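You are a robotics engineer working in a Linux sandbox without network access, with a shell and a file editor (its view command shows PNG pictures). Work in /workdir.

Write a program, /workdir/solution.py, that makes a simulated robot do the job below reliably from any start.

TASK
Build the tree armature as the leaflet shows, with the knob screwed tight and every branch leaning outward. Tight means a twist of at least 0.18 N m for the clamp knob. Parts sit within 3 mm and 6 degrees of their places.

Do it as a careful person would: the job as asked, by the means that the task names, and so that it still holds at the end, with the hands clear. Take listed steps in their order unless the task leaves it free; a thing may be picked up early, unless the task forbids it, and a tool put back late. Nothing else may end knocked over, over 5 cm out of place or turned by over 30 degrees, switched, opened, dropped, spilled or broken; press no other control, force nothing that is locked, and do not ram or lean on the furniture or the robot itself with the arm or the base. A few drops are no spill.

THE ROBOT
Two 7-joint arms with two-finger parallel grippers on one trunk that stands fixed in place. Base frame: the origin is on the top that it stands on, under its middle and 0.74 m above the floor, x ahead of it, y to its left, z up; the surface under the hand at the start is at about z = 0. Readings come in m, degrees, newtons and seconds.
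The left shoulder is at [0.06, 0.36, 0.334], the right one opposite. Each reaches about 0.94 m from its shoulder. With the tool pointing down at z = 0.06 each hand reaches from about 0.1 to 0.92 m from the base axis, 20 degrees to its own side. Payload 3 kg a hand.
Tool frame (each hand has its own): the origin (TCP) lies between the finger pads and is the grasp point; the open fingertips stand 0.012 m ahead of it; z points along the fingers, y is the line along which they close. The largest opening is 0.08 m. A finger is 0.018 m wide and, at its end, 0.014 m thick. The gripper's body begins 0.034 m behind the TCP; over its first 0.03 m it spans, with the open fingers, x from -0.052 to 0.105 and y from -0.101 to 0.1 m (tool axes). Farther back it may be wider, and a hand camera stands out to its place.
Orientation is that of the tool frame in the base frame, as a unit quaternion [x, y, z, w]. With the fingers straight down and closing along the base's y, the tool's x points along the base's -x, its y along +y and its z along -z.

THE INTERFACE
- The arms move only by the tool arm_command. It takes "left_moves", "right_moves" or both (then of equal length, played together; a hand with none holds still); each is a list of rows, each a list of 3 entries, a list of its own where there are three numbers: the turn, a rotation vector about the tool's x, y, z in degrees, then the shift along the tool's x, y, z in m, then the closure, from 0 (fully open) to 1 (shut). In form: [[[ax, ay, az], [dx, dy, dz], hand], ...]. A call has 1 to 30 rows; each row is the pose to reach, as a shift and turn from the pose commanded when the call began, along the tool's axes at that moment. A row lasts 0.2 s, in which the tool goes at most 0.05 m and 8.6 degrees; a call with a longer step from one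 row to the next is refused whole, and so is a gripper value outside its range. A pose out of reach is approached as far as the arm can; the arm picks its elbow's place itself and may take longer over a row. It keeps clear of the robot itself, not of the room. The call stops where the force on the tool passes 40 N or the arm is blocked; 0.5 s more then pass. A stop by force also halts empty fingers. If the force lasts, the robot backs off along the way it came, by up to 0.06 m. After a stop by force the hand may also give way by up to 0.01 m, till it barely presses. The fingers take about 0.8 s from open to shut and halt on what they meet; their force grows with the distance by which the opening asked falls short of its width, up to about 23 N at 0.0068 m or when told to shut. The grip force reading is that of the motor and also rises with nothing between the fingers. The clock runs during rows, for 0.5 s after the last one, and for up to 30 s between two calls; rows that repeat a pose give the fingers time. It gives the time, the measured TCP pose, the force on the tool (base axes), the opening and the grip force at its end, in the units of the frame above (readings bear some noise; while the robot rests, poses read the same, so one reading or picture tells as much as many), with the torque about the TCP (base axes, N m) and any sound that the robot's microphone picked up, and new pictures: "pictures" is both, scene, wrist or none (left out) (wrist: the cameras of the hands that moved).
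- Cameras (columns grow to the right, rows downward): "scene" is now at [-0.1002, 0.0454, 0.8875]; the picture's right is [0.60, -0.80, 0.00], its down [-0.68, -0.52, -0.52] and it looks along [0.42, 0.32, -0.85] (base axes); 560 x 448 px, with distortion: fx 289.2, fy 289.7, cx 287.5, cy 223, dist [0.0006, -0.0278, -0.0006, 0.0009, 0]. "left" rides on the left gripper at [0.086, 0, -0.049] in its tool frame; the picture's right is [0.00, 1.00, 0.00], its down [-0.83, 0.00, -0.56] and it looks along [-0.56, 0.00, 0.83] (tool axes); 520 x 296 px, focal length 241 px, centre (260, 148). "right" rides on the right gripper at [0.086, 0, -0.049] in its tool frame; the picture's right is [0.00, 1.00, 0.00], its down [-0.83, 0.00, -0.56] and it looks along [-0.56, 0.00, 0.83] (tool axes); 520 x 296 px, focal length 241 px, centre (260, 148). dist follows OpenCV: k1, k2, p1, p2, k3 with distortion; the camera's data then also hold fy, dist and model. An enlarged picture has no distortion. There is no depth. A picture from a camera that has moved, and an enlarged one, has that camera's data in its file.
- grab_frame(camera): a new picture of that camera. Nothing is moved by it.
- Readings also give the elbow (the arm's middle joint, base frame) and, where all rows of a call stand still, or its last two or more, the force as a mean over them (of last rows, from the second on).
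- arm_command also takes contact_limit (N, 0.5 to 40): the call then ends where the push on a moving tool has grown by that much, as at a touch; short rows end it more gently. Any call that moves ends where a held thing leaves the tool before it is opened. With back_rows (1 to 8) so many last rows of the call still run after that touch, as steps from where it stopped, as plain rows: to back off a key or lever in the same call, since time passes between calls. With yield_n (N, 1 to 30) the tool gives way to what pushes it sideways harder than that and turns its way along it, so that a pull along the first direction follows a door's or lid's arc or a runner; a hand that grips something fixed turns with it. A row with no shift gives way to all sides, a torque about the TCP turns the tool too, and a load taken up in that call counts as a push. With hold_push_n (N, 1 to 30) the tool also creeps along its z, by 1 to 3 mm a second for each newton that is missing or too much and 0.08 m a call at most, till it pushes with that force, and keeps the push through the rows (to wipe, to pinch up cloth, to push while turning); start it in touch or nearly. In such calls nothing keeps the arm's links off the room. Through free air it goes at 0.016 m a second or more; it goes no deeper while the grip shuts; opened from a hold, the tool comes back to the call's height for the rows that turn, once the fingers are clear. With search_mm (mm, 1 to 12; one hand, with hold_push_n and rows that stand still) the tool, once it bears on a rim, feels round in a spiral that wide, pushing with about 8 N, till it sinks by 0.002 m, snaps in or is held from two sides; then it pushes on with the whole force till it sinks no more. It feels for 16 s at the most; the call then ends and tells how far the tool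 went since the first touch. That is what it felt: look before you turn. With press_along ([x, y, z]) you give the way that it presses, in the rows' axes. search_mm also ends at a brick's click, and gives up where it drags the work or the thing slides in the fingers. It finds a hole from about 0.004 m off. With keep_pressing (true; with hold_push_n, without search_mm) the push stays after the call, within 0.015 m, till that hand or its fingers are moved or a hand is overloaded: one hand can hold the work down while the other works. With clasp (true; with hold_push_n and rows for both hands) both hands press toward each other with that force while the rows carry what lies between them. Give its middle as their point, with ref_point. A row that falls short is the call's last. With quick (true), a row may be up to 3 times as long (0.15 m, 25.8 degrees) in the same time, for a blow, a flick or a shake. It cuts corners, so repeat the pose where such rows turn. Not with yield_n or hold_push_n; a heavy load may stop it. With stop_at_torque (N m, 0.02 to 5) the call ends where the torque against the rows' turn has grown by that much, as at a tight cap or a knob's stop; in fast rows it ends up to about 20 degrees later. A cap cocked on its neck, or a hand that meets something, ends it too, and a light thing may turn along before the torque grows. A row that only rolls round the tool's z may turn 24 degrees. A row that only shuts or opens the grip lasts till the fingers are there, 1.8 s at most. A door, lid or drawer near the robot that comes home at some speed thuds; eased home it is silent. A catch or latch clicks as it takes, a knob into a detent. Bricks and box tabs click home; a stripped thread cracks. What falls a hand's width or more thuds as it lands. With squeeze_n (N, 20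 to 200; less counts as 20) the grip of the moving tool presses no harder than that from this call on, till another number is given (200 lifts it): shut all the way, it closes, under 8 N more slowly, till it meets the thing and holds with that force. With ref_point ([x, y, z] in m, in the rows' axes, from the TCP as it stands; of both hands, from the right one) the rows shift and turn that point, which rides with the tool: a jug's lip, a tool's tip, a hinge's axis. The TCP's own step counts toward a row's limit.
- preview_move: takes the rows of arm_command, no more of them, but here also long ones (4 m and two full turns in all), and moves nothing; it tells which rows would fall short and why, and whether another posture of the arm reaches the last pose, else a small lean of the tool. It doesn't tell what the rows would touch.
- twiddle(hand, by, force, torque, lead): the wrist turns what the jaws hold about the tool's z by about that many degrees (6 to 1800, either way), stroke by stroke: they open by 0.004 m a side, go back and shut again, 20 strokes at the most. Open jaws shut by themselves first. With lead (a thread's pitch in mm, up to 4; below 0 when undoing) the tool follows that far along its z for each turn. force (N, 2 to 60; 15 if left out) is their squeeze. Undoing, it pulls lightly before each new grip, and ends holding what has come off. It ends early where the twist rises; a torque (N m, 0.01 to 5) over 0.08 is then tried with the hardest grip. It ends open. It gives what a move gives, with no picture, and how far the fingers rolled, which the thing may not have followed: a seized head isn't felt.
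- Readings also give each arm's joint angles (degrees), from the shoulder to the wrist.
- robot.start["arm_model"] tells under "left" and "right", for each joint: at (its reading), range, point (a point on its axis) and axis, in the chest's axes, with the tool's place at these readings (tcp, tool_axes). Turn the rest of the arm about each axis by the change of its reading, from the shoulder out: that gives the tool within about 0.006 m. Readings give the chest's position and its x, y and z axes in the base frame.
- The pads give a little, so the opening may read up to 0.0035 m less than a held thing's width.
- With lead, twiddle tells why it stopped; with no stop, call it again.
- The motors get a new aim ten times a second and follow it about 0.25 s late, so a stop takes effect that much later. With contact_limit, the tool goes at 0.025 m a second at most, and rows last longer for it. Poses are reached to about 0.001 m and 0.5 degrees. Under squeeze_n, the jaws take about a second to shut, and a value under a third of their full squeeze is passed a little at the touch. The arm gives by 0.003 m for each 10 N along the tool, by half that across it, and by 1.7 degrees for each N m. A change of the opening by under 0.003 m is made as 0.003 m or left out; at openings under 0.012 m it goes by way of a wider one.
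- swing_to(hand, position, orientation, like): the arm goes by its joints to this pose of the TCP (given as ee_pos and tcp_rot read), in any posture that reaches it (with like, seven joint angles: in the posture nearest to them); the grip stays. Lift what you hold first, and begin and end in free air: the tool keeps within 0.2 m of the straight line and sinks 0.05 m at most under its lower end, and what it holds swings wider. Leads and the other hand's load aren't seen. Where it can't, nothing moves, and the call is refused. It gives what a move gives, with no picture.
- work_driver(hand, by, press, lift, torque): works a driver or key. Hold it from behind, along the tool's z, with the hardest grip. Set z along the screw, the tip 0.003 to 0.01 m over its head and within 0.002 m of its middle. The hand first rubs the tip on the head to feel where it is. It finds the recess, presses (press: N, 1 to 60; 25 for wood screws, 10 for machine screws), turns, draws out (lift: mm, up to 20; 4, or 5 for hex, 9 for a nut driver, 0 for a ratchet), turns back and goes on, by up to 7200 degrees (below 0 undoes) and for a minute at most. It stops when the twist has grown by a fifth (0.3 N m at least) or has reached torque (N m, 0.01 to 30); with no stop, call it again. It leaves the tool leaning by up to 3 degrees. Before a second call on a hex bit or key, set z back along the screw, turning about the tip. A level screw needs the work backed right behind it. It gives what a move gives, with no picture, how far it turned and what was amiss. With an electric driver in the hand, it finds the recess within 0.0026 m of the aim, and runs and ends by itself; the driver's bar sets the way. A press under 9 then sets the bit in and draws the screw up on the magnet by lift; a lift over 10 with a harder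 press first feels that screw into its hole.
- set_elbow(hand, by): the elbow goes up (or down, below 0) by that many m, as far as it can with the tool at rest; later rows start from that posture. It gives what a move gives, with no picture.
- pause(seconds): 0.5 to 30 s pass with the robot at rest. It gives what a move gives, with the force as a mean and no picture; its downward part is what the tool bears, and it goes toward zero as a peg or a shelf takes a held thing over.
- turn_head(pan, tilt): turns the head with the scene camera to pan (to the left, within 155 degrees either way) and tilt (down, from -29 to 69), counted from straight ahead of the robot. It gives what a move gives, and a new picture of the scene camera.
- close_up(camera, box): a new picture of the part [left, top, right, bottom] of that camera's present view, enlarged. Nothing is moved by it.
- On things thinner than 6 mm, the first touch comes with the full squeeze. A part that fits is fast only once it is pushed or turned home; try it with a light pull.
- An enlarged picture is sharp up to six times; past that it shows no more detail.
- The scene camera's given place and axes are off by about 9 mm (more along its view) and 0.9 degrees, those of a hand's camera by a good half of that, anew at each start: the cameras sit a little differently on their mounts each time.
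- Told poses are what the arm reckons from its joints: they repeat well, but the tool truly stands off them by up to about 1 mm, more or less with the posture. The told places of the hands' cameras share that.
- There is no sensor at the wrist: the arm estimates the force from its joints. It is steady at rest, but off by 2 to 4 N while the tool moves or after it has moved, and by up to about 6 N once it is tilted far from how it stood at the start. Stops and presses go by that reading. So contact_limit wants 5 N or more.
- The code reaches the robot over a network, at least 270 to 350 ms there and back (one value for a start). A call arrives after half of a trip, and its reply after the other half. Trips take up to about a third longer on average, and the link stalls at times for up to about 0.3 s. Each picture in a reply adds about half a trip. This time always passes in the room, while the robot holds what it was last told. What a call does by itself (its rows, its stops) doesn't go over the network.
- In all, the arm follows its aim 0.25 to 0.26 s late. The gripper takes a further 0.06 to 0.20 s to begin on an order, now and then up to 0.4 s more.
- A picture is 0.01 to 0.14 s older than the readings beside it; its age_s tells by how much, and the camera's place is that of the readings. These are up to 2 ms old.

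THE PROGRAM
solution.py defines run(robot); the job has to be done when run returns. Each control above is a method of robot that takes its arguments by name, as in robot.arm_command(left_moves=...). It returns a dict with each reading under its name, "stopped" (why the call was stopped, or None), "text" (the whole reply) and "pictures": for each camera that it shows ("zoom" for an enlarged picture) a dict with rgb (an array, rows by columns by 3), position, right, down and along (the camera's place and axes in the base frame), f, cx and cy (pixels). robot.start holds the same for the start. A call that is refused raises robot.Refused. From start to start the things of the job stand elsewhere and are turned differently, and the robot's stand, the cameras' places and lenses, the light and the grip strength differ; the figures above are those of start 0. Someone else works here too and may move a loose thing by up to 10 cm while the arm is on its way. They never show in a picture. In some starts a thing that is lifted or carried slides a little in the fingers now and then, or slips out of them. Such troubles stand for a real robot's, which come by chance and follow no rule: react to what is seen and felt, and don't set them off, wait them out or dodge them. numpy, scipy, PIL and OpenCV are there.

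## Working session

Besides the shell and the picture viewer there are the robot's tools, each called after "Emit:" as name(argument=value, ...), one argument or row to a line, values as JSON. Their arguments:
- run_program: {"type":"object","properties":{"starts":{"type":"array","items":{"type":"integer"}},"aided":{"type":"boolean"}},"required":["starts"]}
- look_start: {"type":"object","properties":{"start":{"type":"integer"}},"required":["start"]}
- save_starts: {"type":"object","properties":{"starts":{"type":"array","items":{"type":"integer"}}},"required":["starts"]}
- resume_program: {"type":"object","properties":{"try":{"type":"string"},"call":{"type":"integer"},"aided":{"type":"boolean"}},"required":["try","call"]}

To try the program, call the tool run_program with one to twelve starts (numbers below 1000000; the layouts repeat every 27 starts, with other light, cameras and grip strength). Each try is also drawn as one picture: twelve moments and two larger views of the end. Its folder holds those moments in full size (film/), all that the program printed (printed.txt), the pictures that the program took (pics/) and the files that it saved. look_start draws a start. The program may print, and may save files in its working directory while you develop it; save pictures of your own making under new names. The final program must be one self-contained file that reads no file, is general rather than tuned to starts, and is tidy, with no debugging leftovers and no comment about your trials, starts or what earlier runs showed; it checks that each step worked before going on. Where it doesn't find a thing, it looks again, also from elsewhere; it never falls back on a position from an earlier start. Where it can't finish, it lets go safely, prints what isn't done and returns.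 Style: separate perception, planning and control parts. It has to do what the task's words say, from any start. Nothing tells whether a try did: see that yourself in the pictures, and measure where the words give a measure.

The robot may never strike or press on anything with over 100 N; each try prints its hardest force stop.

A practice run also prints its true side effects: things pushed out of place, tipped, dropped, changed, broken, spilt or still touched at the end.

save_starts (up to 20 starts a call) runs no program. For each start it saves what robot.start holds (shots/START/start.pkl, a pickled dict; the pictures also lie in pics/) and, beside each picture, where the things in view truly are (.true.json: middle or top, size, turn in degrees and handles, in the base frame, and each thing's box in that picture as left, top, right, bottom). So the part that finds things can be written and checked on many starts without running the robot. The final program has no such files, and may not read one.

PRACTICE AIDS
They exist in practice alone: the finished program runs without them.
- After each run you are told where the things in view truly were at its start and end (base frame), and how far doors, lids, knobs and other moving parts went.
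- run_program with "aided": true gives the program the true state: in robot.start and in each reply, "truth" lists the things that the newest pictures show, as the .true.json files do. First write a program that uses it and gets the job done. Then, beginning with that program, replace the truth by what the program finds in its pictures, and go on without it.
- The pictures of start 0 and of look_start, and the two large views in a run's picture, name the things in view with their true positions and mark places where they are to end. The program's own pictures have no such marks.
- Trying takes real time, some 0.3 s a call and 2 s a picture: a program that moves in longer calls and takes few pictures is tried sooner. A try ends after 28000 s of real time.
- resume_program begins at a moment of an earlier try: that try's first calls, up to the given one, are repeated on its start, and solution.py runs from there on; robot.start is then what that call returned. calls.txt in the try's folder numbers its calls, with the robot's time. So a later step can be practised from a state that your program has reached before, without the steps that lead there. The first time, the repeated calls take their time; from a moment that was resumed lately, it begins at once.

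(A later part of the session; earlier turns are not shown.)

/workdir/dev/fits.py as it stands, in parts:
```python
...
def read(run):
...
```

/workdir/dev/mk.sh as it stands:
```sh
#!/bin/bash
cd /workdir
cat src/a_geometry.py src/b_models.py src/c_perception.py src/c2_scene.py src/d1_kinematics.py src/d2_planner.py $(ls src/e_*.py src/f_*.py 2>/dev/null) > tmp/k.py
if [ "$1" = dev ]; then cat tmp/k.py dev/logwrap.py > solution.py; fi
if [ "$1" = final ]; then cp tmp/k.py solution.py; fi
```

```bash
cd /workdir; dev/mk.sh final; python -m pyflakes solution.py 2>&1 | head; awk 'length>120' solution.py | wc -l; wc -l solution.py; grep -nE "truth|open\(|pickle|start [0-9]|run [0-9]|debug|TODO|import " solution.py; python - <<'E'
import ast,re
s=open('/workdir/solution.py').read(); t=ast.parse(s)
names=[n.name for n in ast.walk(t) if isinstance(n,(ast.FunctionDef,ast.ClassDef))]+[x.id for n in t.body if isinstance(n,ast.Assign) for g in n.targets for x in ast.walk(g) if isinstance(x,ast.Name)]
print('unused',[n for n in set(names) if len(re.findall(r'\b'+n+r'\b',s))<2])
E
diff -u <(cat tmp/src_027/{c_perception,c2_scene,d2_planner,e_control,f_job}.py) <(cat src/{c_perception,c2_scene,d2_planner,e_control,f_job}.py) | grep -E '^[+-]' | cut -c1-140
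```

```text
python3.13: No module named pyflakes
0
2240 solution.py
6:import functools
7:import itertools
9:import cv2
10:import numpy as np
11:from scipy.spatial.transform import Rotation
unused ['run']
--- /dev/fd/63	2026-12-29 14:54:20.962988946 +0000
+++ /dev/fd/62	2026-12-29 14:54:20.962988946 +0000
+def hollowness(view, shape, pose, others):
+    """How plainly a view shows the open sockets of a hub in this pose; below zero if it shows closed ends."""
+    points, directions = visible_samples(view, shape, pose, others)
+    mouths = (points[:, 2] > 18) & (np.hypot(*points[:, :2].T) > 15) & (shape.gap(points - 10 * Z) < -2)
+    if not mouths.any():
+        return 0
+    support = edge_equations(view, pose, (points[mouths], directions[mouths]), pose, 1)[2]
+    facing = max(unit(view.pose[:3, 3] - pose[:3, 3]) @ pose[:3, 2] - 0.3, 0)
+    return (support - 0.4).sum() * (facing * view.scale(pose[:3, 3])) ** 2
+
+
+def true_face(views, shape, pose, others):
+    """A hub's pose, or the upturned one with the same outline, whichever its sockets bear out."""
+    return max(pose, pose @ FACE_DOWN, key=lambda way: sum(hollowness(view, shape, way, others) for view in views))
+
+
+        elif kind in HUBS:
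+            match.pose = true_face(views, shape, match.pose, others)
-            if thing.views:
-                self.reconsider(view, thing)
-            settled = thing.kind.settled(thing.pose)
-            if settled is None:
-                return self.refit(view, thing, SEATED_SLACK)
-            thing.pose = settled
-            return self.refit(view, thing, STANDING_SLACK, whole=thing is self.holder)
+            return self.verify_loose(view, thing)
-        return self.refit(view, thing, SEATED_SLACK)
+        seen = self.refit(view, thing, SEATED_SLACK)
+        return seen and (thing.kind not in HUBS or hollowness(view, thing.shape, thing.pose, self.known(thing)) >= 0)
+
+    def verify_loose(self, view, thing):
+        if thing.views:
+            self.reconsider(view, thing)
+        settled = thing.kind.settled(thing.pose)
+        if settled is not None:
+            thing.pose = settled
+        slack = SEATED_SLACK if settled is None else STANDING_SLACK
+        seen = self.refit(view, thing, slack, whole=thing is self.holder)
+        if seen and thing.views and thing.kind in HUBS:
+            thing.pose = true_face(thing.views, thing.shape, thing.pose, self.known(thing))
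+        return seen
-    """A pose on the table that is near to a pose, but from which a branch or an upturned knob falls on its side."""
+    """A pose on the table that is near to a pose, but leaves a branch or an upturned part on its side."""
-    elif part.kind is KNOB and lean(pose) > 135:
-        pose = pose @ turn(Y, 80)
+    elif part.kind.tip is not None and lean(pose) > 135:
+        pose = part.kind.resting(pose) @ part.kind.tip
+def way_out(tool, part):
+    """The poses by which open fingers leave a part: up, but first back along themselves if they lean much."""
+    if lean(tool) >= 145:
+        return [raised(tool, HOVER)]
+    back = tool @ shift(z=-28 if part.kind is FOUR_WAY_HUB else -20)
+    return [back, raised(back, HOVER)]
+
+
-        elif self.carrier.kind in (FOUR_WAY_HUB, TWO_WAY_HUB):
+        elif self.carrier.kind in HUBS:
+    def cramping(self, hand, balls):
+        """The price of a hand's balls that come close to the robot itself."""
+        robot = np.vstack([self.surroundings[hand], base_balls(hand.kinematics)])
+        return 2.5 * crowding(ball_gaps(balls, robot).min(), 30)
+
+    def trespass(self, balls):
+        """The price of balls that are low down beyond the table's end, where furniture may stand."""
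+        beyond = balls[..., 1] + balls[..., 3] - self.fence[1] - 80
+        return (beyond.max(-1, initial=0, where=balls[..., 2] - balls[..., 3] < TRAVEL_HEIGHT - 25) / 25) ** 2
+
-        cost = 2.5 * crowding(ball_gaps(balls, np.vstack([robot, base_balls(arm)])).min(), 30)
+        cost = self.cramping(hand, balls)
-        cost += (np.abs(across - np.clip(across, *self.fence)).max(initial=0) / 40) ** 2
+        cost += (np.abs(across - np.clip(across, *self.fence)).max(initial=0) / 40) ** 2 + self.trespass(balls)
-        links = link_balls(arm, postures[order]).reshape(-1, 4)
-        gaps = np.min([ball_gaps(links, robot), thing_gaps(links, things), self.depth - farthest(links[:, None])], 0)
-        strain = strain[order] + crowding(gaps.reshape(len(order), -1).min(1), 40)
+        links = link_balls(arm, postures[order])
+        strain, links = strain[order] + self.trespass(links), links.reshape(-1, 4)
+        gaps = np.min([ball_gaps(links, robot), thing_gaps(links, things),
+                       lowest(links[:, None]), self.depth - farthest(links[:, None])], 0)
+        strain += crowding(gaps.reshape(len(order), -1).min(1), 40)
+                route.cost += self.cramping(hand, hand_balls(way_out(goal, part)[-1], opening))
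-        grips = rough_grips(part) if rough and part.kind is not KNOB else part.kind.grips
+        grips = rough_grips(part) if rough and part.kind.tip is None else part.kind.grips
-        best = None
+        best, overhangs = None, part.kind is FOUR_WAY_HUB and 45 < lean(part.pose) < 135
-            hover = frame(HOVER * unit(Z - goal[2, 1] * goal[:3, 1])) @ goal
+            hover = frame(HOVER * unit(-goal[:3, 2] if overhangs else Z - goal[2, 1] * goal[:3, 1])) @ goal
+    def is_handy(self, part, seat, onward, least=COST_LIMIT):
+        """Whether a loose part could be gripped for its way onward if it lay in this seat."""
+        pose, part.pose = part.pose, seat
+        route = self.picking(part, onward, least=least)
+        part.pose = pose
+        return route is not None
+
-                step, pose, part.pose = Step(part, TABLE, [seat], 0, HOVER, release=8), part.pose, seat
-                handy = self.picking(part, onward, least=least)
-                part.pose = pose
-                if handy and self.picking(part, self.carrying(step)):
+                step = Step(part, TABLE, [seat], 0, HOVER, release=8)
+                if self.is_handy(part, seat, onward, least) and self.picking(part, self.carrying(step)):
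-    def tipping(self, knob):
-        """The step that lays an upturned knob on its side. The hand can't turn it right over in one go."""
-        step = self.setting_down(knob, rough=True)
-        step.seats = [seat @ turn(Z, roll) for seat in step.seats for roll in range(0, 360, 60)]
-        return step if self.picking(knob, self.carrying(step)) or self.relaying(knob, self.carrying(step)) else None
+    def tipping(self, part, onward):
+        """The step that lays an upturned part on its side. The hand can't turn it right over in one go."""
+        step, rolls = self.setting_down(part, rough=True), range(0, 360, max(part.kind.symmetry, 60))
+        if part.kind is FOUR_WAY_HUB:
+            step = Step(part, TABLE, [seat for seat in step.seats if self.is_handy(part, seat, onward)], 0, HOVER)
+        step.seats = [seat @ turn(Z, roll) for seat in step.seats for roll in rolls]
+        return step if self.picking(part, self.carrying(step)) or self.relaying(part, self.carrying(step)) else None
-                step = self.setting_down(thing, part)
+                step = self.setting_down(thing, thing, part)
-        if lean(self.aim) < 145:
-            self.glide(self.aim @ shift(z=-20))
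-        self.glide(raised(self.aim, HOVER))
+        for pose in way_out(self.aim, part):
+            self.glide(pose, 10)
+            if route is None and seen:
+                raise Trouble(f'the {part.name} lies otherwise than it seemed')
-        step = planner.relaying(part, onward) if loose else None
+        step = None
+        if loose:
+            upturned = part.kind.tip is not None and lean(part.pose) > 135
+            step = (planner.tipping if upturned else planner.relaying)(part, onward)
-        if loose and part is self.scene.knob and lean(part.pose) > 135:
-            step = step or planner.tipping(part)
```

Emit:
run_program(
  starts=[26,41,42,43,44,45,46,47,48,49,50,51],
)

```text
start 26: the program ran to its end; ended at 969 s after 457 calls; force stops 0; side effects: none; picture: runs/032_start26/film.png
truly, at the start (base frame, m): armature board middle [0.334, 0.257, 0.023], turned -92.0 degrees; square post middle [0.348, 0.402, 0.082], turned -89.0 degrees; large cork ring middle [0.209, 0.109, 0.008], turned -92.0 degrees; medium cork ring middle [0.257, -0.076, 0.008], turned -61.0 degrees; small cork ring middle [0.176, 0.23, 0.008], turned -61.0 degrees; four-way hub middle [0.385, 0.072, 0.01], turned -92.0 degrees; spacer middle [0.252, 0.409, 0.015], turned -126.0 degrees; two-way hub middle [0.39, -0.08, 0.01], turned -64.0 degrees; long branch middle [0.373, 0.638, 0.055], turned 1.0 degrees; long branch middle [0.374, 0.6, 0.055], turned 1.0 degrees; long branch middle [0.375, 0.562, 0.055], turned 1.0 degrees; long branch middle [0.375, 0.524, 0.055], turned 1.0 degrees; short branch middle [0.36, 0.486, 0.043], turned 1.0 degrees; short branch middle [0.36, 0.448, 0.043], turned 1.0 degrees; armature leaflet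 middle [0.596, 0.213, 0.133], turned -85.0 degrees; branch holder middle [0.354, 0.518, 0.011], turned -89.0 degrees
truly, at the end (base frame, m): armature board middle [0.382, 0.137, 0.023], turned -92.0 degrees; square post middle [0.382, 0.137, 0.102], turned 179.0 degrees; large cork ring middle [0.382, 0.137, 0.057], turned -92.0 degrees; medium cork ring middle [0.381, 0.137, 0.073], turned -93.0 degrees; small cork ring middle [0.381, 0.137, 0.089], turned -3.0 degrees; four-way hub middle [0.381, 0.137, 0.107], turned -93.0 degrees; spacer middle [0.381, 0.137, 0.132], turned 177.0 degrees; two-way hub middle [0.381, 0.137, 0.157], turned -92.0 degrees; long branch middle [0.455, 0.134, 0.15], turned -3.0 degrees; long branch middle [0.385, 0.211, 0.15], turned 87.0 degrees; long branch middle [0.378, 0.063, 0.15], turned -93.0 degrees; long branch middle [0.308, 0.14, 0.15], turned 177.0 degrees; short branch middle [0.382, 0.177, 0.188], turned 88.0 degrees; short branch middle [0.38, 0.097, 0.188], turned -92.0 degrees; clamp knob middle [0.382, 0.137, 0.177], turned 103.0 degrees; tall log middle [0.41, -0.405, 0.06], turned 180.0 degrees
The armature is built.

start 41: the program ran to its end; ended at 964 s after 454 calls; force stops 0; side effects: none; picture: runs/032_start41/film.png
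truly, at the start (base frame, m): armature board middle [0.306, 0.249, 0.023], turned -86.0 degrees; square post middle [0.399, 0.458, 0.082], turned -84.0 degrees; large cork ring middle [0.185, 0.08, 0.008], turned -88.0 degrees; medium cork ring middle [0.214, -0.031, 0.008], turned -72.0 degrees; small cork ring middle [0.257, 0.068, 0.008], turned -99.0 degrees; four-way hub middle [0.382, 0.076, 0.01], turned -81.0 degrees; spacer middle [0.344, 0.397, 0.015], turned -112.0 degrees; two-way hub middle [0.429, -0.039, 0.01], turned -82.0 degrees; long branch middle [0.403, 0.696, 0.055], turned 6.0 degrees; long branch middle [0.407, 0.658, 0.055], turned 6.0 degrees; long branch middle [0.412, 0.621, 0.055], turned 6.0 degrees; long branch middle [0.416, 0.583, 0.055], turned 6.0 degrees; short branch middle [0.404, 0.543, 0.043], turned 6.0 degrees; short branch middle [0.408, 0.506, 0.043], turned 6.0 degrees; clamp knob middle [0.296, 0.535, 0.01], turned 154.0 degrees; armature leaflet middle [0.589, 0.198, 0.133], turned -85.0 degrees
truly, at the end (base frame, m): armature board middle [0.383, 0.149, 0.023], turned -86.0 degrees; square post middle [0.382, 0.149, 0.102], turned -177.0 degrees; large cork ring middle [0.382, 0.15, 0.057], turned -87.0 degrees; medium cork ring middle [0.383, 0.15, 0.073], turned 3.0 degrees; small cork ring middle [0.383, 0.15, 0.089], turned -87.0 degrees; four-way hub middle [0.383, 0.149, 0.107], turned -88.0 degrees; spacer middle [0.382, 0.15, 0.132], turned -87.0 degrees; two-way hub middle [0.382, 0.149, 0.157], turned -87.0 degrees; long branch middle [0.456, 0.152, 0.15], turned 2.0 degrees; long branch middle [0.38, 0.223, 0.15], turned 92.0 degrees; long branch middle [0.385, 0.076, 0.15], turned -88.0 degrees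; long branch middle [0.309, 0.147, 0.15], turned -178.0 degrees; short branch middle [0.38, 0.189, 0.188], turned 93.0 degrees; short branch middle [0.384, 0.11, 0.188], turned -87.0 degrees; clamp knob middle [0.382, 0.149, 0.177], turned 78.0 degrees; tall log middle [0.41, -0.405, 0.06], turned 180.0 degrees
The armature is built.

start 42: the program ran to its end; ended at 1242 s after 555 calls; force stops 0; side effects: none; picture: runs/032_start42/film.png
truly, at the start (base frame, m): armature board middle [0.292, 0.273, 0.023], turned -85.0 degrees; square post middle [0.431, 0.356, 0.082], turned -91.0 degrees; large cork ring middle [0.237, 0.046, 0.008], turned -82.0 degrees; medium cork ring middle [0.27, -0.056, 0.008], turned -83.0 degrees; small cork ring middle [0.168, 0.128, 0.008], turned -123.0 degrees; four-way hub middle [0.384, 0.093, 0.01], turned -99.0 degrees; two-way hub middle [0.352, -0.072, 0.01], turned -115.0 degrees; long branch middle [0.466, 0.592, 0.055], turned -1.0 degrees; long branch middle [0.465, 0.554, 0.055], turned -1.0 degrees; long branch middle [0.465, 0.516, 0.055], turned -1.0 degrees; long branch middle [0.464, 0.478, 0.055], turned -1.0 degrees; short branch middle [0.446, 0.44, 0.043], turned -1.0 degrees; short branch middle [0.446, 0.402, 0.043], turned -1.0 degrees; branch holder middle [0.442, 0.472, 0.011], turned -91.0 degrees; armature leaflet middle [0.614, 0.243, 0.133], turned -87.0 degrees
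truly, at the end (base frame, m): armature board middle [0.379, 0.122, 0.023], turned -85.0 degrees; square post middle [0.379, 0.122, 0.102], turned -85.0 degrees; large cork ring middle [0.379, 0.122, 0.057], turned -176.0 degrees; medium cork ring middle [0.379, 0.122, 0.073], turned -86.0 degrees; small cork ring middle [0.379, 0.122, 0.089], turned -86.0 degrees; four-way hub middle [0.379, 0.122, 0.107], turned -86.0 degrees; spacer middle [0.379, 0.122, 0.132], turned -85.0 degrees; two-way hub middle [0.379, 0.122, 0.157], turned -85.0 degrees; long branch middle [0.453, 0.127, 0.15], turned 4.0 degrees; long branch middle [0.374, 0.196, 0.15], turned 94.0 degrees; long branch middle [0.384, 0.048, 0.15], turned -86.0 degrees; long branch middle [0.305, 0.117, 0.15], turned -176.0 degrees; short branch middle [0.376, 0.162, 0.188], turned 95.0 degrees; short branch middle [0.382, 0.082, 0.188], turned -85.0 degrees; clamp knob middle [0.379, 0.122, 0.177], turned 112.0 degrees; tall log middle [0.41, -0.405, 0.06], turned 180.0 degrees
Trying again: the four-way hub has slipped out of the left hand
Trying again: the four-way hub has slipped out of the left hand
Trying again: the grip missed the four-way hub
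Trying again: the long branch has slipped out of the left hand
The armature is built.

start 43: the program ran to its end; ended at 973 s after 462 calls; force stops 0; side effects: none; picture: runs/032_start43/film.png
truly, at the start (base frame, m): armature board middle [0.368, 0.271, 0.023], turned -79.0 degrees; square post middle [0.351, 0.428, 0.082], turned -93.0 degrees; large cork ring middle [0.182, 0.137, 0.008], turned -113.0 degrees; medium cork ring middle [0.179, -0.024, 0.008], turned -51.0 degrees; small cork ring middle [0.26, 0.108, 0.008], turned -86.0 degrees; four-way hub middle [0.424, 0.082, 0.01], turned -106.0 degrees; spacer middle [0.27, 0.452, 0.015], turned -57.0 degrees; two-way hub middle [0.408, -0.053, 0.01], turned -74.0 degrees; long branch middle [0.395, 0.662, 0.055], turned -3.0 degrees; long branch middle [0.393, 0.624, 0.055], turned -3.0 degrees; long branch middle [0.391, 0.586, 0.055], turned -3.0 degrees; long branch middle [0.389, 0.548, 0.055], turned -3.0 degrees; short branch middle [0.37, 0.511, 0.043], turned -3.0 degrees; short branch middle [0.368, 0.473, 0.043], turned -3.0 degrees; armature leaflet middle [0.61, 0.275, 0.133], turned -91.0 degrees; branch holder middle [0.366, 0.544, 0.011], turned -93.0 degrees
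truly, at the end (base frame, m): armature board middle [0.377, 0.131, 0.023], turned -80.0 degrees; square post middle [0.377, 0.131, 0.102], turned -170.0 degrees; large cork ring middle [0.377, 0.131, 0.057], turned -81.0 degrees; medium cork ring middle [0.377, 0.131, 0.073], turned 9.0 degrees; small cork ring middle [0.377, 0.131, 0.089], turned -81.0 degrees; four-way hub middle [0.377, 0.131, 0.107], turned -81.0 degrees; spacer middle [0.377, 0.131, 0.132], turned -82.0 degrees; two-way hub middle [0.377, 0.131, 0.157], turned -81.0 degrees; long branch middle [0.45, 0.143, 0.15], turned 9.0 degrees; long branch middle [0.365, 0.204, 0.15], turned 99.0 degrees; long branch middle [0.389, 0.058, 0.15], turned -81.0 degrees; long branch middle [0.304, 0.119, 0.15], turned -171.0 degrees; short branch middle [0.371, 0.17, 0.188], turned 99.0 degrees; short branch middle [0.384, 0.092, 0.188], turned -81.0 degrees; clamp knob middle [0.377, 0.131, 0.177], turned 102.0 degrees; tall log middle [0.41, -0.405, 0.06], turned 180.0 degrees
The armature is built.

start 44: the program ran to its end; ended at 941 s after 430 calls; force stops 0; side effects: none; picture: runs/032_start44/film.png
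truly, at the start (base frame, m): armature board middle [0.374, 0.278, 0.023], turned -89.0 degrees; square post middle [0.444, 0.458, 0.082], turned -67.0 degrees; large cork ring middle [0.199, 0.01, 0.008], turned -100.0 degrees; medium cork ring middle [0.285, -0.08, 0.008], turned -117.0 degrees; small cork ring middle [0.24, 0.197, 0.008], turned -127.0 degrees; four-way hub middle [0.405, 0.083, 0.01], turned -68.0 degrees; spacer middle [0.251, 0.413, 0.015], turned -100.0 degrees; two-way hub middle [0.37, -0.053, 0.01], turned -67.0 degrees; long branch middle [0.381, 0.687, 0.055], turned 23.0 degrees; long branch middle [0.396, 0.652, 0.055], turned 23.0 degrees; long branch middle [0.411, 0.617, 0.055], turned 23.0 degrees; long branch middle [0.425, 0.582, 0.055], turned 23.0 degrees; short branch middle [0.425, 0.54, 0.043], turned 23.0 degrees; short branch middle [0.439, 0.505, 0.043], turned 23.0 degrees; clamp knob middle [0.246, 0.514, 0.01], turned -157.0 degrees; branch holder middle [0.407, 0.568, 0.011], turned -67.0 degrees
truly, at the end (base frame, m): armature board middle [0.41, 0.238, 0.023], turned -91.0 degrees; square post middle [0.41, 0.238, 0.102], turned -91.0 degrees; large cork ring middle [0.41, 0.238, 0.057], turned -1.0 degrees; medium cork ring middle [0.41, 0.238, 0.073], turned 178.0 degrees; small cork ring middle [0.41, 0.238, 0.089], turned 176.0 degrees; four-way hub middle [0.41, 0.238, 0.107], turned -93.0 degrees; spacer middle [0.41, 0.238, 0.132], turned -93.0 degrees; two-way hub middle [0.41, 0.238, 0.157], turned -91.0 degrees; long branch middle [0.484, 0.234, 0.15], turned -3.0 degrees; long branch middle [0.414, 0.312, 0.15], turned 87.0 degrees; long branch middle [0.406, 0.164, 0.15], turned -93.0 degrees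; long branch middle [0.336, 0.242, 0.15], turned 177.0 degrees; short branch middle [0.411, 0.278, 0.188], turned 89.0 degrees; short branch middle [0.409, 0.198, 0.188], turned -91.0 degrees; clamp knob middle [0.41, 0.238, 0.177], turned 75.0 degrees; tall log middle [0.41, -0.405, 0.06], turned 180.0 degrees
The armature is built.

start 45: the program ran to its end; ended at 905 s after 430 calls; force stops 0; side effects: none; picture: runs/032_start45/film.png
truly, at the start (base frame, m): armature board middle [0.287, 0.274, 0.023], turned -84.0 degrees; square post middle [0.397, 0.459, 0.082], turned -83.0 degrees; large cork ring middle [0.19, 0.052, 0.008], turned -59.0 degrees; medium cork ring middle [0.232, -0.036, 0.008], turned -68.0 degrees; small cork ring middle [0.268, 0.138, 0.008], turned -106.0 degrees; four-way hub middle [0.404, 0.089, 0.01], turned -103.0 degrees; two-way hub middle [0.344, -0.084, 0.01], turned -104.0 degrees; long branch middle [0.397, 0.697, 0.055], turned 7.0 degrees; long branch middle [0.402, 0.659, 0.055], turned 7.0 degrees; long branch middle [0.407, 0.621, 0.055], turned 7.0 degrees; long branch middle [0.412, 0.583, 0.055], turned 7.0 degrees; short branch middle [0.4, 0.544, 0.043], turned 7.0 degrees; short branch middle [0.405, 0.506, 0.043], turned 7.0 degrees; armature leaflet middle [0.616, 0.255, 0.133], turned -90.0 degrees; branch holder middle [0.391, 0.575, 0.011], turned -83.0 degrees
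truly, at the end (base frame, m): armature board middle [0.397, 0.255, 0.023], turned -83.0 degrees; square post middle [0.397, 0.255, 0.102], turned -83.0 degrees; large cork ring middle [0.397, 0.255, 0.057], turned 6.0 degrees; medium cork ring middle [0.397, 0.255, 0.073], turned -84.0 degrees; small cork ring middle [0.397, 0.255, 0.089], turned 96.0 degrees; four-way hub middle [0.397, 0.255, 0.107], turned -174.0 degrees; spacer middle [0.397, 0.255, 0.132], turned -174.0 degrees; two-way hub middle [0.397, 0.255, 0.157], turned -83.0 degrees; long branch middle [0.47, 0.263, 0.15], turned 6.0 degrees; long branch middle [0.389, 0.328, 0.15], turned 96.0 degrees; long branch middle [0.405, 0.181, 0.15], turned -84.0 degrees; long branch middle [0.323, 0.247, 0.15], turned -174.0 degrees; short branch middle [0.392, 0.294, 0.188], turned 97.0 degrees; short branch middle [0.402, 0.215, 0.188], turned -83.0 degrees; clamp knob middle [0.397, 0.255, 0.177], turned 94.0 degrees; tall log middle [0.41, -0.405, 0.06], turned 180.0 degrees
The armature is built.

start 46: the program ran to its end; ended at 958 s after 447 calls; force stops 0; side effects: none; picture: runs/032_start46/film.png
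truly, at the start (base frame, m): armature board middle [0.335, 0.251, 0.023], turned -84.0 degrees; square post middle [0.385, 0.384, 0.082], turned -89.0 degrees; large cork ring middle [0.224, 0.022, 0.008], turned -85.0 degrees; medium cork ring middle [0.229, -0.058, 0.008], turned -122.0 degrees; small cork ring middle [0.259, 0.101, 0.008], turned -79.0 degrees; four-way hub middle [0.43, 0.078, 0.01], turned -91.0 degrees; spacer middle [0.267, 0.394, 0.015], turned -80.0 degrees; two-way hub middle [0.332, -0.069, 0.01], turned -92.0 degrees; long branch middle [0.41, 0.621, 0.055], turned 1.0 degrees; long branch middle [0.411, 0.583, 0.055], turned 1.0 degrees; long branch middle [0.412, 0.545, 0.055], turned 1.0 degrees; long branch middle [0.413, 0.507, 0.055], turned 1.0 degrees; short branch middle [0.397, 0.468, 0.043], turned 1.0 degrees; short branch middle [0.398, 0.43, 0.043], turned 1.0 degrees; branch holder middle [0.391, 0.5, 0.011], turned -89.0 degrees; armature leaflet middle [0.606, 0.233, 0.133], turned -89.0 degrees
truly, at the end (base frame, m): armature board middle [0.394, 0.162, 0.023], turned -86.0 degrees; square post middle [0.394, 0.162, 0.102], turned -86.0 degrees; large cork ring middle [0.394, 0.162, 0.057], turned -87.0 degrees; medium cork ring middle [0.394, 0.162, 0.073], turned -87.0 degrees; small cork ring middle [0.394, 0.162, 0.089], turned -88.0 degrees; four-way hub middle [0.394, 0.162, 0.107], turned 2.0 degrees; spacer middle [0.394, 0.162, 0.132], turned -87.0 degrees; two-way hub middle [0.394, 0.162, 0.157], turned -87.0 degrees; long branch middle [0.468, 0.165, 0.15], turned 2.0 degrees; long branch middle [0.391, 0.236, 0.15], turned 92.0 degrees; long branch middle [0.397, 0.088, 0.15], turned -88.0 degrees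; long branch middle [0.32, 0.159, 0.15], turned -178.0 degrees; short branch middle [0.392, 0.202, 0.188], turned 93.0 degrees; short branch middle [0.396, 0.122, 0.188], turned -87.0 degrees; clamp knob middle [0.394, 0.162, 0.177], turned 65.0 degrees; tall log middle [0.41, -0.405, 0.06], turned 180.0 degrees
The armature is built.

start 47: the program ran to its end; ended at 1128 s after 534 calls; force stops 0; side effects: none; picture: runs/032_start47/film.png
truly, at the start (base frame, m): armature board middle [0.373, 0.264, 0.023], turned -93.0 degrees; square post middle [0.35, 0.412, 0.082], turned -103.0 degrees; large cork ring middle [0.156, 0.138, 0.008], turned -100.0 degrees; medium cork ring middle [0.257, -0.04, 0.008], turned -53.0 degrees; small cork ring middle [0.242, 0.147, 0.008], turned -63.0 degrees; four-way hub middle [0.375, 0.097, 0.01], turned -88.0 degrees; spacer middle [0.244, 0.328, 0.015], turned -115.0 degrees; two-way hub middle [0.487, -0.05, 0.01], turned -122.0 degrees; long branch middle [0.434, 0.635, 0.055], turned -13.0 degrees; long branch middle [0.426, 0.598, 0.055], turned -13.0 degrees; long branch middle [0.417, 0.561, 0.055], turned -13.0 degrees; long branch middle [0.408, 0.524, 0.055], turned -13.0 degrees; short branch middle [0.383, 0.491, 0.043], turned -13.0 degrees; short branch middle [0.374, 0.454, 0.043], turned -13.0 degrees; clamp knob middle [0.151, 0.466, 0.01], turned 160.0 degrees; armature leaflet middle [0.597, 0.332, 0.133], turned -87.0 degrees
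truly, at the end (base frame, m): armature board middle [0.391, 0.144, 0.023], turned -94.0 degrees; square post middle [0.391, 0.144, 0.102], turned 176.0 degrees; large cork ring middle [0.391, 0.144, 0.057], turned -95.0 degrees; medium cork ring middle [0.391, 0.144, 0.073], turned -6.0 degrees; small cork ring middle [0.391, 0.144, 0.089], turned -5.0 degrees; four-way hub middle [0.391, 0.144, 0.107], turned -5.0 degrees; spacer middle [0.391, 0.144, 0.132], turned -95.0 degrees; two-way hub middle [0.391, 0.144, 0.157], turned -95.0 degrees; long branch middle [0.465, 0.138, 0.15], turned -5.0 degrees; long branch middle [0.398, 0.217, 0.15], turned 85.0 degrees; long branch middle [0.385, 0.07, 0.15], turned -95.0 degrees; long branch middle [0.318, 0.15, 0.15], turned 175.0 degrees; short branch middle [0.395, 0.184, 0.188], turned 85.0 degrees; short branch middle [0.388, 0.104, 0.188], turned -95.0 degrees; clamp knob middle [0.391, 0.144, 0.177], turned 56.0 degrees; tall log middle [0.41, -0.405, 0.06], turned 180.0 degrees
Trying again: the grip missed the medium ring
Trying again: the spacer has slipped out of the right hand
Trying again: the spacer lies otherwise than it seemed
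Trying again: the spacer is out of reach
The armature is built.

start 48: the program ran to its end; ended at 1027 s after 471 calls; force stops 0; side effects: none; picture: runs/032_start48/film.png
truly, at the start (base frame, m): armature board middle [0.293, 0.371, 0.023], turned -96.0 degrees; square post middle [0.359, 0.528, 0.082], turned -92.0 degrees; large cork ring middle [0.142, 0.146, 0.008], turned -87.0 degrees; medium cork ring middle [0.21, 0.058, 0.008], turned -116.0 degrees; small cork ring middle [0.283, 0.22, 0.008], turned -90.0 degrees; four-way hub middle [0.383, 0.175, 0.01], turned -80.0 degrees; two-way hub middle [0.446, 0.053, 0.01], turned -127.0 degrees; long branch middle [0.397, 0.763, 0.055], turned -2.0 degrees; long branch middle [0.396, 0.725, 0.055], turned -2.0 degrees; long branch middle [0.395, 0.687, 0.055], turned -2.0 degrees; long branch middle [0.393, 0.649, 0.055], turned -2.0 degrees; short branch middle [0.375, 0.611, 0.043], turned -2.0 degrees; short branch middle [0.374, 0.573, 0.043], turned -2.0 degrees; clamp knob middle [0.274, 0.598, 0.01], turned 173.0 degrees; armature leaflet middle [0.582, 0.446, 0.133], turned -84.0 degrees; branch holder middle [0.371, 0.643, 0.011], turned -92.0 degrees
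truly, at the end (base frame, m): armature board middle [0.391, 0.201, 0.023], turned -96.0 degrees; square post middle [0.391, 0.201, 0.102], turned -96.0 degrees; large cork ring middle [0.391, 0.201, 0.057], turned -98.0 degrees; medium cork ring middle [0.391, 0.201, 0.073], turned 172.0 degrees; small cork ring middle [0.391, 0.201, 0.089], turned 83.0 degrees; four-way hub middle [0.391, 0.201, 0.107], turned -98.0 degrees; spacer middle [0.391, 0.201, 0.132], turned 173.0 degrees; two-way hub middle [0.391, 0.201, 0.157], turned -97.0 degrees; long branch middle [0.464, 0.191, 0.15], turned -8.0 degrees; long branch middle [0.401, 0.274, 0.15], turned 82.0 degrees; long branch middle [0.381, 0.128, 0.15], turned -98.0 degrees; long branch middle [0.318, 0.211, 0.15], turned 172.0 degrees; short branch middle [0.395, 0.24, 0.188], turned 83.0 degrees; short branch middle [0.386, 0.161, 0.188], turned -97.0 degrees; clamp knob middle [0.391, 0.201, 0.177], turned 109.0 degrees; tall log middle [0.41, -0.305, 0.06], turned 180.0 degrees
The armature is built.

start 49: the program ran to its end; ended at 1026 s after 479 calls; force stops 0; side effects: none; picture: runs/032_start49/film.png
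truly, at the start (base frame, m): armature board middle [0.302, 0.38, 0.023], turned -85.0 degrees; square post middle [0.447, 0.56, 0.082], turned -69.0 degrees; large cork ring middle [0.142, 0.147, 0.008], turned -110.0 degrees; medium cork ring middle [0.305, 0.052, 0.008], turned -88.0 degrees; small cork ring middle [0.274, 0.23, 0.008], turned -88.0 degrees; four-way hub middle [0.429, 0.173, 0.01], turned -89.0 degrees; spacer middle [0.224, 0.527, 0.015], turned -112.0 degrees; two-way hub middle [0.436, 0.053, 0.01], turned -107.0 degrees; long branch middle [0.392, 0.791, 0.055], turned 21.0 degrees; long branch middle [0.405, 0.755, 0.055], turned 21.0 degrees; long branch middle [0.419, 0.72, 0.055], turned 21.0 degrees; long branch middle [0.432, 0.684, 0.055], turned 21.0 degrees; short branch middle [0.43, 0.643, 0.043], turned 21.0 degrees; short branch middle [0.444, 0.607, 0.043], turned 21.0 degrees; clamp knob middle [0.168, 0.581, 0.01], turned -176.0 degrees; short log middle [0.38, -0.145, 0.025], turned -100.0 degrees
truly, at the end (base frame, m): armature board middle [0.41, 0.2, 0.023], turned -86.0 degrees; large cork ring middle [0.41, 0.2, 0.057], turned -177.0 degrees; medium cork ring middle [0.41, 0.2, 0.073], turned -176.0 degrees; small cork ring middle [0.41, 0.2, 0.089], turned 92.0 degrees; four-way hub middle [0.411, 0.2, 0.107], turned -88.0 degrees; spacer middle [0.41, 0.2, 0.132], turned 93.0 degrees; two-way hub middle [0.41, 0.2, 0.157], turned -86.0 degrees; long branch middle [0.484, 0.203, 0.15], turned 2.0 degrees; long branch middle [0.408, 0.274, 0.15], turned 92.0 degrees; long branch middle [0.414, 0.126, 0.15], turned -88.0 degrees; long branch middle [0.337, 0.197, 0.15], turned -178.0 degrees; short branch middle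 [0.408, 0.239, 0.188], turned 94.0 degrees; short branch middle [0.413, 0.16, 0.188], turned -86.0 degrees; clamp knob middle [0.41, 0.2, 0.177], turned 144.0 degrees; tall log middle [0.41, -0.305, 0.06], turned 180.0 degrees; medium log middle [0.395, -0.225, 0.042], turned -140.0 degrees
The armature is built.

start 50: the program ran to its end; ended at 1294 s after 603 calls; force stops 0; side effects: none; picture: runs/032_start50/film.png
truly, at the start (base frame, m): armature board middle [0.282, 0.268, 0.023], turned -95.0 degrees; square post middle [0.462, 0.325, 0.082], turned -80.0 degrees; large cork ring middle [0.172, 0.1, 0.008], turned -94.0 degrees; medium cork ring middle [0.29, 0.044, 0.008], turned -80.0 degrees; small cork ring middle [0.245, 0.111, 0.008], turned -70.0 degrees; four-way hub middle [0.408, 0.102, 0.01], turned -85.0 degrees; spacer middle [0.311, 0.468, 0.015], turned -98.0 degrees; two-way hub middle [0.384, -0.081, 0.01], turned -74.0 degrees; long branch middle [0.453, 0.563, 0.055], turned 10.0 degrees; long branch middle [0.459, 0.526, 0.055], turned 10.0 degrees; long branch middle [0.465, 0.488, 0.055], turned 10.0 degrees; long branch middle [0.472, 0.451, 0.055], turned 10.0 degrees; short branch middle [0.461, 0.41, 0.043], turned 10.0 degrees; short branch middle [0.468, 0.373, 0.043], turned 10.0 degrees; armature leaflet middle [0.624, 0.27, 0.133], turned -90.0 degrees; branch holder middle [0.451, 0.441, 0.011], turned -80.0 degrees
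truly, at the end (base frame, m): armature board middle [0.392, 0.161, 0.023], turned -96.0 degrees; square post middle [0.392, 0.161, 0.102], turned -6.0 degrees; large cork ring middle [0.392, 0.161, 0.057], turned -97.0 degrees; medium cork ring middle [0.392, 0.161, 0.073], turned 174.0 degrees; small cork ring middle [0.392, 0.16, 0.089], turned -7.0 degrees; four-way hub middle [0.392, 0.161, 0.107], turned -97.0 degrees; spacer middle [0.392, 0.16, 0.132], turned 173.0 degrees; two-way hub middle [0.392, 0.16, 0.157], turned -97.0 degrees; long branch middle [0.319, 0.17, 0.15], turned 173.0 degrees; long branch middle [0.465, 0.152, 0.15], turned -7.0 degrees; long branch middle [0.401, 0.234, 0.15], turned 83.0 degrees; long branch middle [0.383, 0.088, 0.15], turned -97.0 degrees; short branch middle [0.396, 0.2, 0.188], turned 83.0 degrees; short branch middle [0.388, 0.122, 0.188], turned -97.0 degrees; clamp knob middle [0.392, 0.161, 0.177], turned 43.0 degrees; tall log middle [0.41, -0.405, 0.06], turned 180.0 degrees
Trying again: the four-way hub has slipped out of the left hand
The armature is built.

start 51: the program ran to its end; ended at 1034 s after 480 calls; force stops 0; side effects: none; picture: runs/032_start51/film.png
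truly, at the start (base frame, m): armature board middle [0.327, 0.367, 0.023], turned -95.0 degrees; square post middle [0.435, 0.551, 0.082], turned -83.0 degrees; large cork ring middle [0.144, 0.198, 0.008], turned -59.0 degrees; medium cork ring middle [0.329, 0.057, 0.008], turned -125.0 degrees; small cork ring middle [0.297, 0.197, 0.008], turned -125.0 degrees; four-way hub middle [0.422, 0.18, 0.01], turned -92.0 degrees; two-way hub middle [0.482, 0.068, 0.01], turned -92.0 degrees; long branch middle [0.436, 0.789, 0.055], turned 7.0 degrees; long branch middle [0.441, 0.751, 0.055], turned 7.0 degrees; long branch middle [0.446, 0.714, 0.055], turned 7.0 degrees; long branch middle [0.45, 0.676, 0.055], turned 7.0 degrees; short branch middle [0.438, 0.636, 0.043], turned 7.0 degrees; short branch middle [0.443, 0.599, 0.043], turned 7.0 degrees; clamp knob middle [0.339, 0.591, 0.01], turned -161.0 degrees; armature leaflet middle [0.604, 0.408, 0.133], turned -92.0 degrees; branch holder middle [0.429, 0.667, 0.011], turned -83.0 degrees
truly, at the end (base frame, m): armature board middle [0.396, 0.236, 0.023], turned -95.0 degrees; square post middle [0.396, 0.236, 0.102], turned 174.0 degrees; large cork ring middle [0.396, 0.236, 0.057], turned -97.0 degrees; medium cork ring middle [0.396, 0.236, 0.073], turned 173.0 degrees; small cork ring middle [0.396, 0.236, 0.089], turned 83.0 degrees; four-way hub middle [0.396, 0.236, 0.107], turned -97.0 degrees; spacer middle [0.396, 0.236, 0.132], turned 173.0 degrees; two-way hub middle [0.396, 0.236, 0.157], turned -96.0 degrees; long branch middle [0.47, 0.227, 0.15], turned -7.0 degrees; long branch middle [0.406, 0.309, 0.15], turned 83.0 degrees; long branch middle [0.387, 0.163, 0.15], turned -97.0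 degrees; long branch middle [0.323, 0.245, 0.15], turned 173.0 degrees; short branch middle [0.4, 0.275, 0.188], turned 84.0 degrees; short branch middle [0.392, 0.196, 0.188], turned -96.0 degrees; clamp knob middle [0.396, 0.236, 0.177], turned 104.0 degrees; tall log middle [0.41, -0.305, 0.06], turned 180.0 degrees
Trying again: the grip missed the small ring
The armature is built.
```

View /workdir/runs/032_start50/film.png

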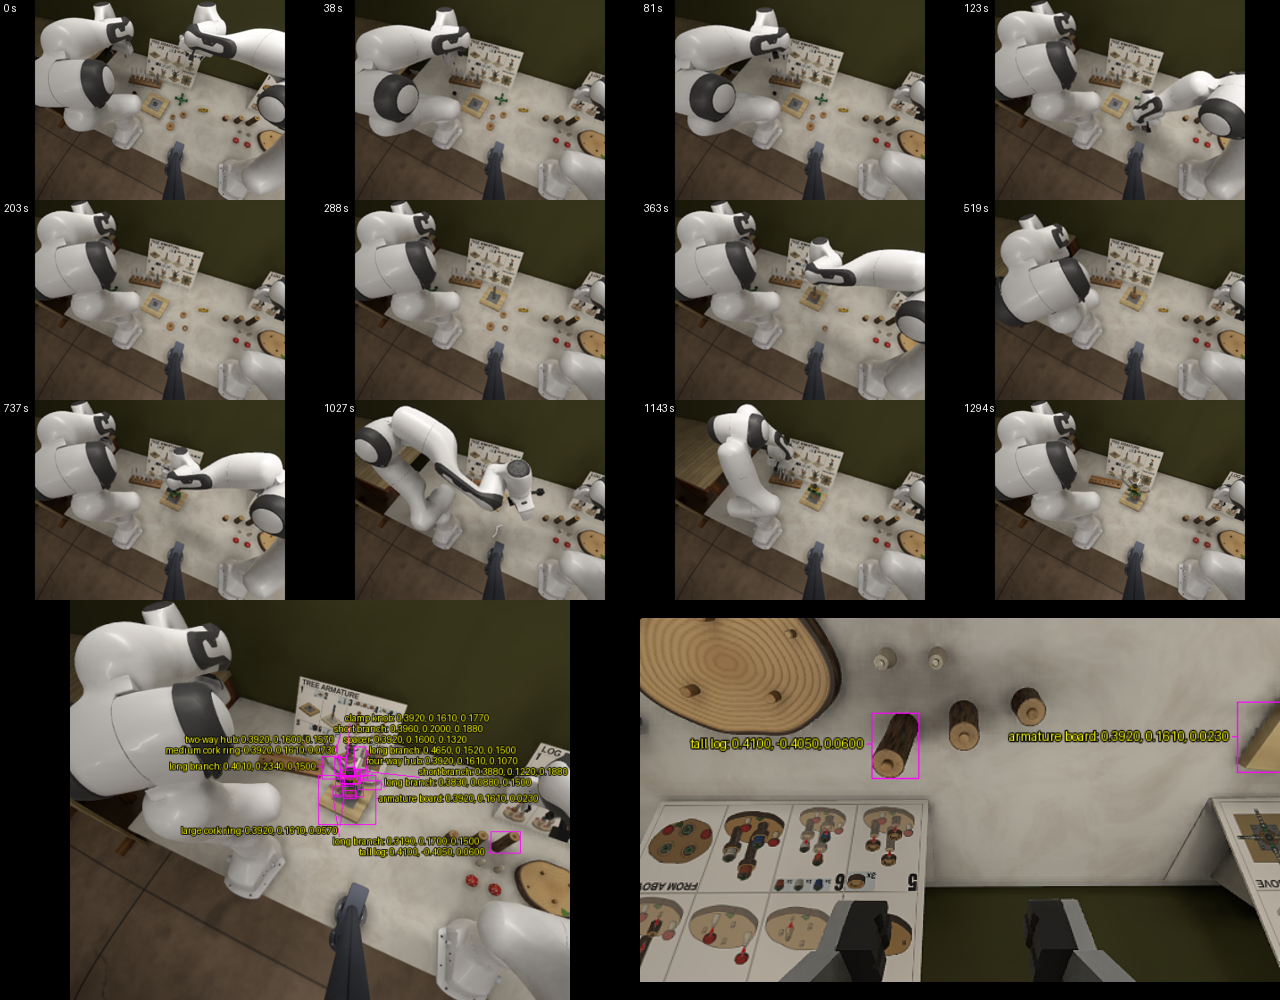

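```bash
cd /workdir; cmp solution.py runs/032_start26/solution.py && echo same; for s in 26 41 42 43 44 45 46 47 48 49 50 51; do echo -n "$s: tw $(grep -c twiddle runs/032_start$s/calls.txt) "; grep -ciE "thud|leant" runs/032_start$s/calls.txt; done | tr '\n' ';'; echo; grep twiddle runs/032_start42/calls.txt; python - <<'E'
import cv2,numpy as np
ims=[]
for s in [26,41,42,43,44,45,46,47,48,49,50,51]:
    import glob
    f=sorted(glob.glob(f'/workdir/runs/032_start{s}/pics/*zoom*.png'))
    im=cv2.imread(f[-1]); im=cv2.resize(im,(416,237)); cv2.putText(im,str(s),(4,20),0,0.7,(255,0,0),2); ims.append(im)
cv2.imwrite('/workdir/tmp/ends.png',np.vstack([np.hstack(ims[i:i+3]) for i in range(0,12,3)]))
E
```

```text
same
26: tw 4 0;41: tw 4 0;42: tw 4 0;43: tw 4 0;44: tw 4 0;45: tw 4 0;46: tw 4 0;47: tw 4 0;48: tw 4 0;49: tw 4 0;50: tw 4 0;51: tw 4 0;
365 791.3 s twiddle
366 832.9 s twiddle
367 884.8 s twiddle
368 924.6 s twiddle
```

View /workdir/tmp/ends.png

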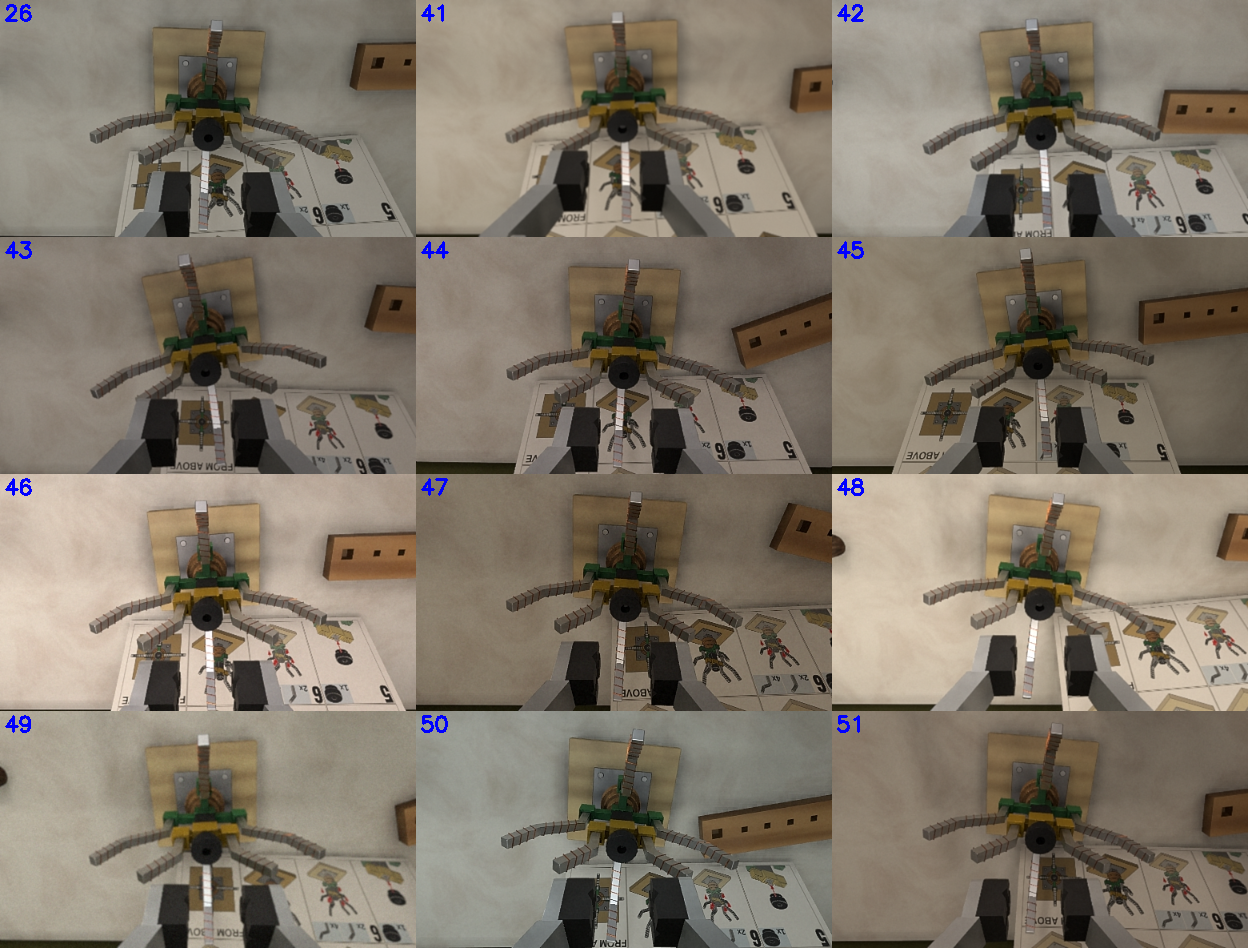

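```bash
cd /workdir; ls runs/032_start50/film; ls runs/032_start50/pics | wc -l; python - <<'E'
import cv2,numpy as np,glob,re
T={int(l.split()[0]):float(l.split()[1]) for l in open('/workdir/runs/032_start50/calls.txt') if l[0].isdigit()}
fs=sorted(glob.glob('/workdir/runs/032_start50/pics/*zoom*.png')); print(len(fs),fs[0],fs[-1])
tw=[l for l in open('/workdir/runs/032_start50/calls.txt') if 'twiddle' in l]; print(tw[-1])
cl=[int(l.split()[0]) for l in open('/workdir/runs/032_start50/calls.txt') if 'close_up' in l]; print(len(cl))
n0=int(tw[-1].split()[0]); sel=[(c,f) for c,f in zip(cl,fs) if c>n0][:30]
ims=[]
for c,f in sel:
    im=cv2.resize(cv2.imread(f),(260,148)); cv2.putText(im,'%d %.0fs'%(c,T[c]),(4,14),0,0.5,(255,0,0),2); ims.append(im)
while len(ims)%5: ims.append(ims[0]*0)
cv2.imwrite('/workdir/tmp/s50.png',np.vstack([np.hstack(ims[i:i+5]) for i in range(0,len(ims),5)]))
E
```

```text
00_0s.png
01_38s.png
02_81s.png
03_123s.png
04_203s.png
05_288s.png
06_363s.png
07_519s.png
08_737s.png
09_1027s.png
10_1143s.png
11_1294s.png
256
125 /workdir/runs/032_start50/pics/010_zoom.png /workdir/runs/032_start50/pics/650_zoom.png
351 862.0 s twiddle

125
```

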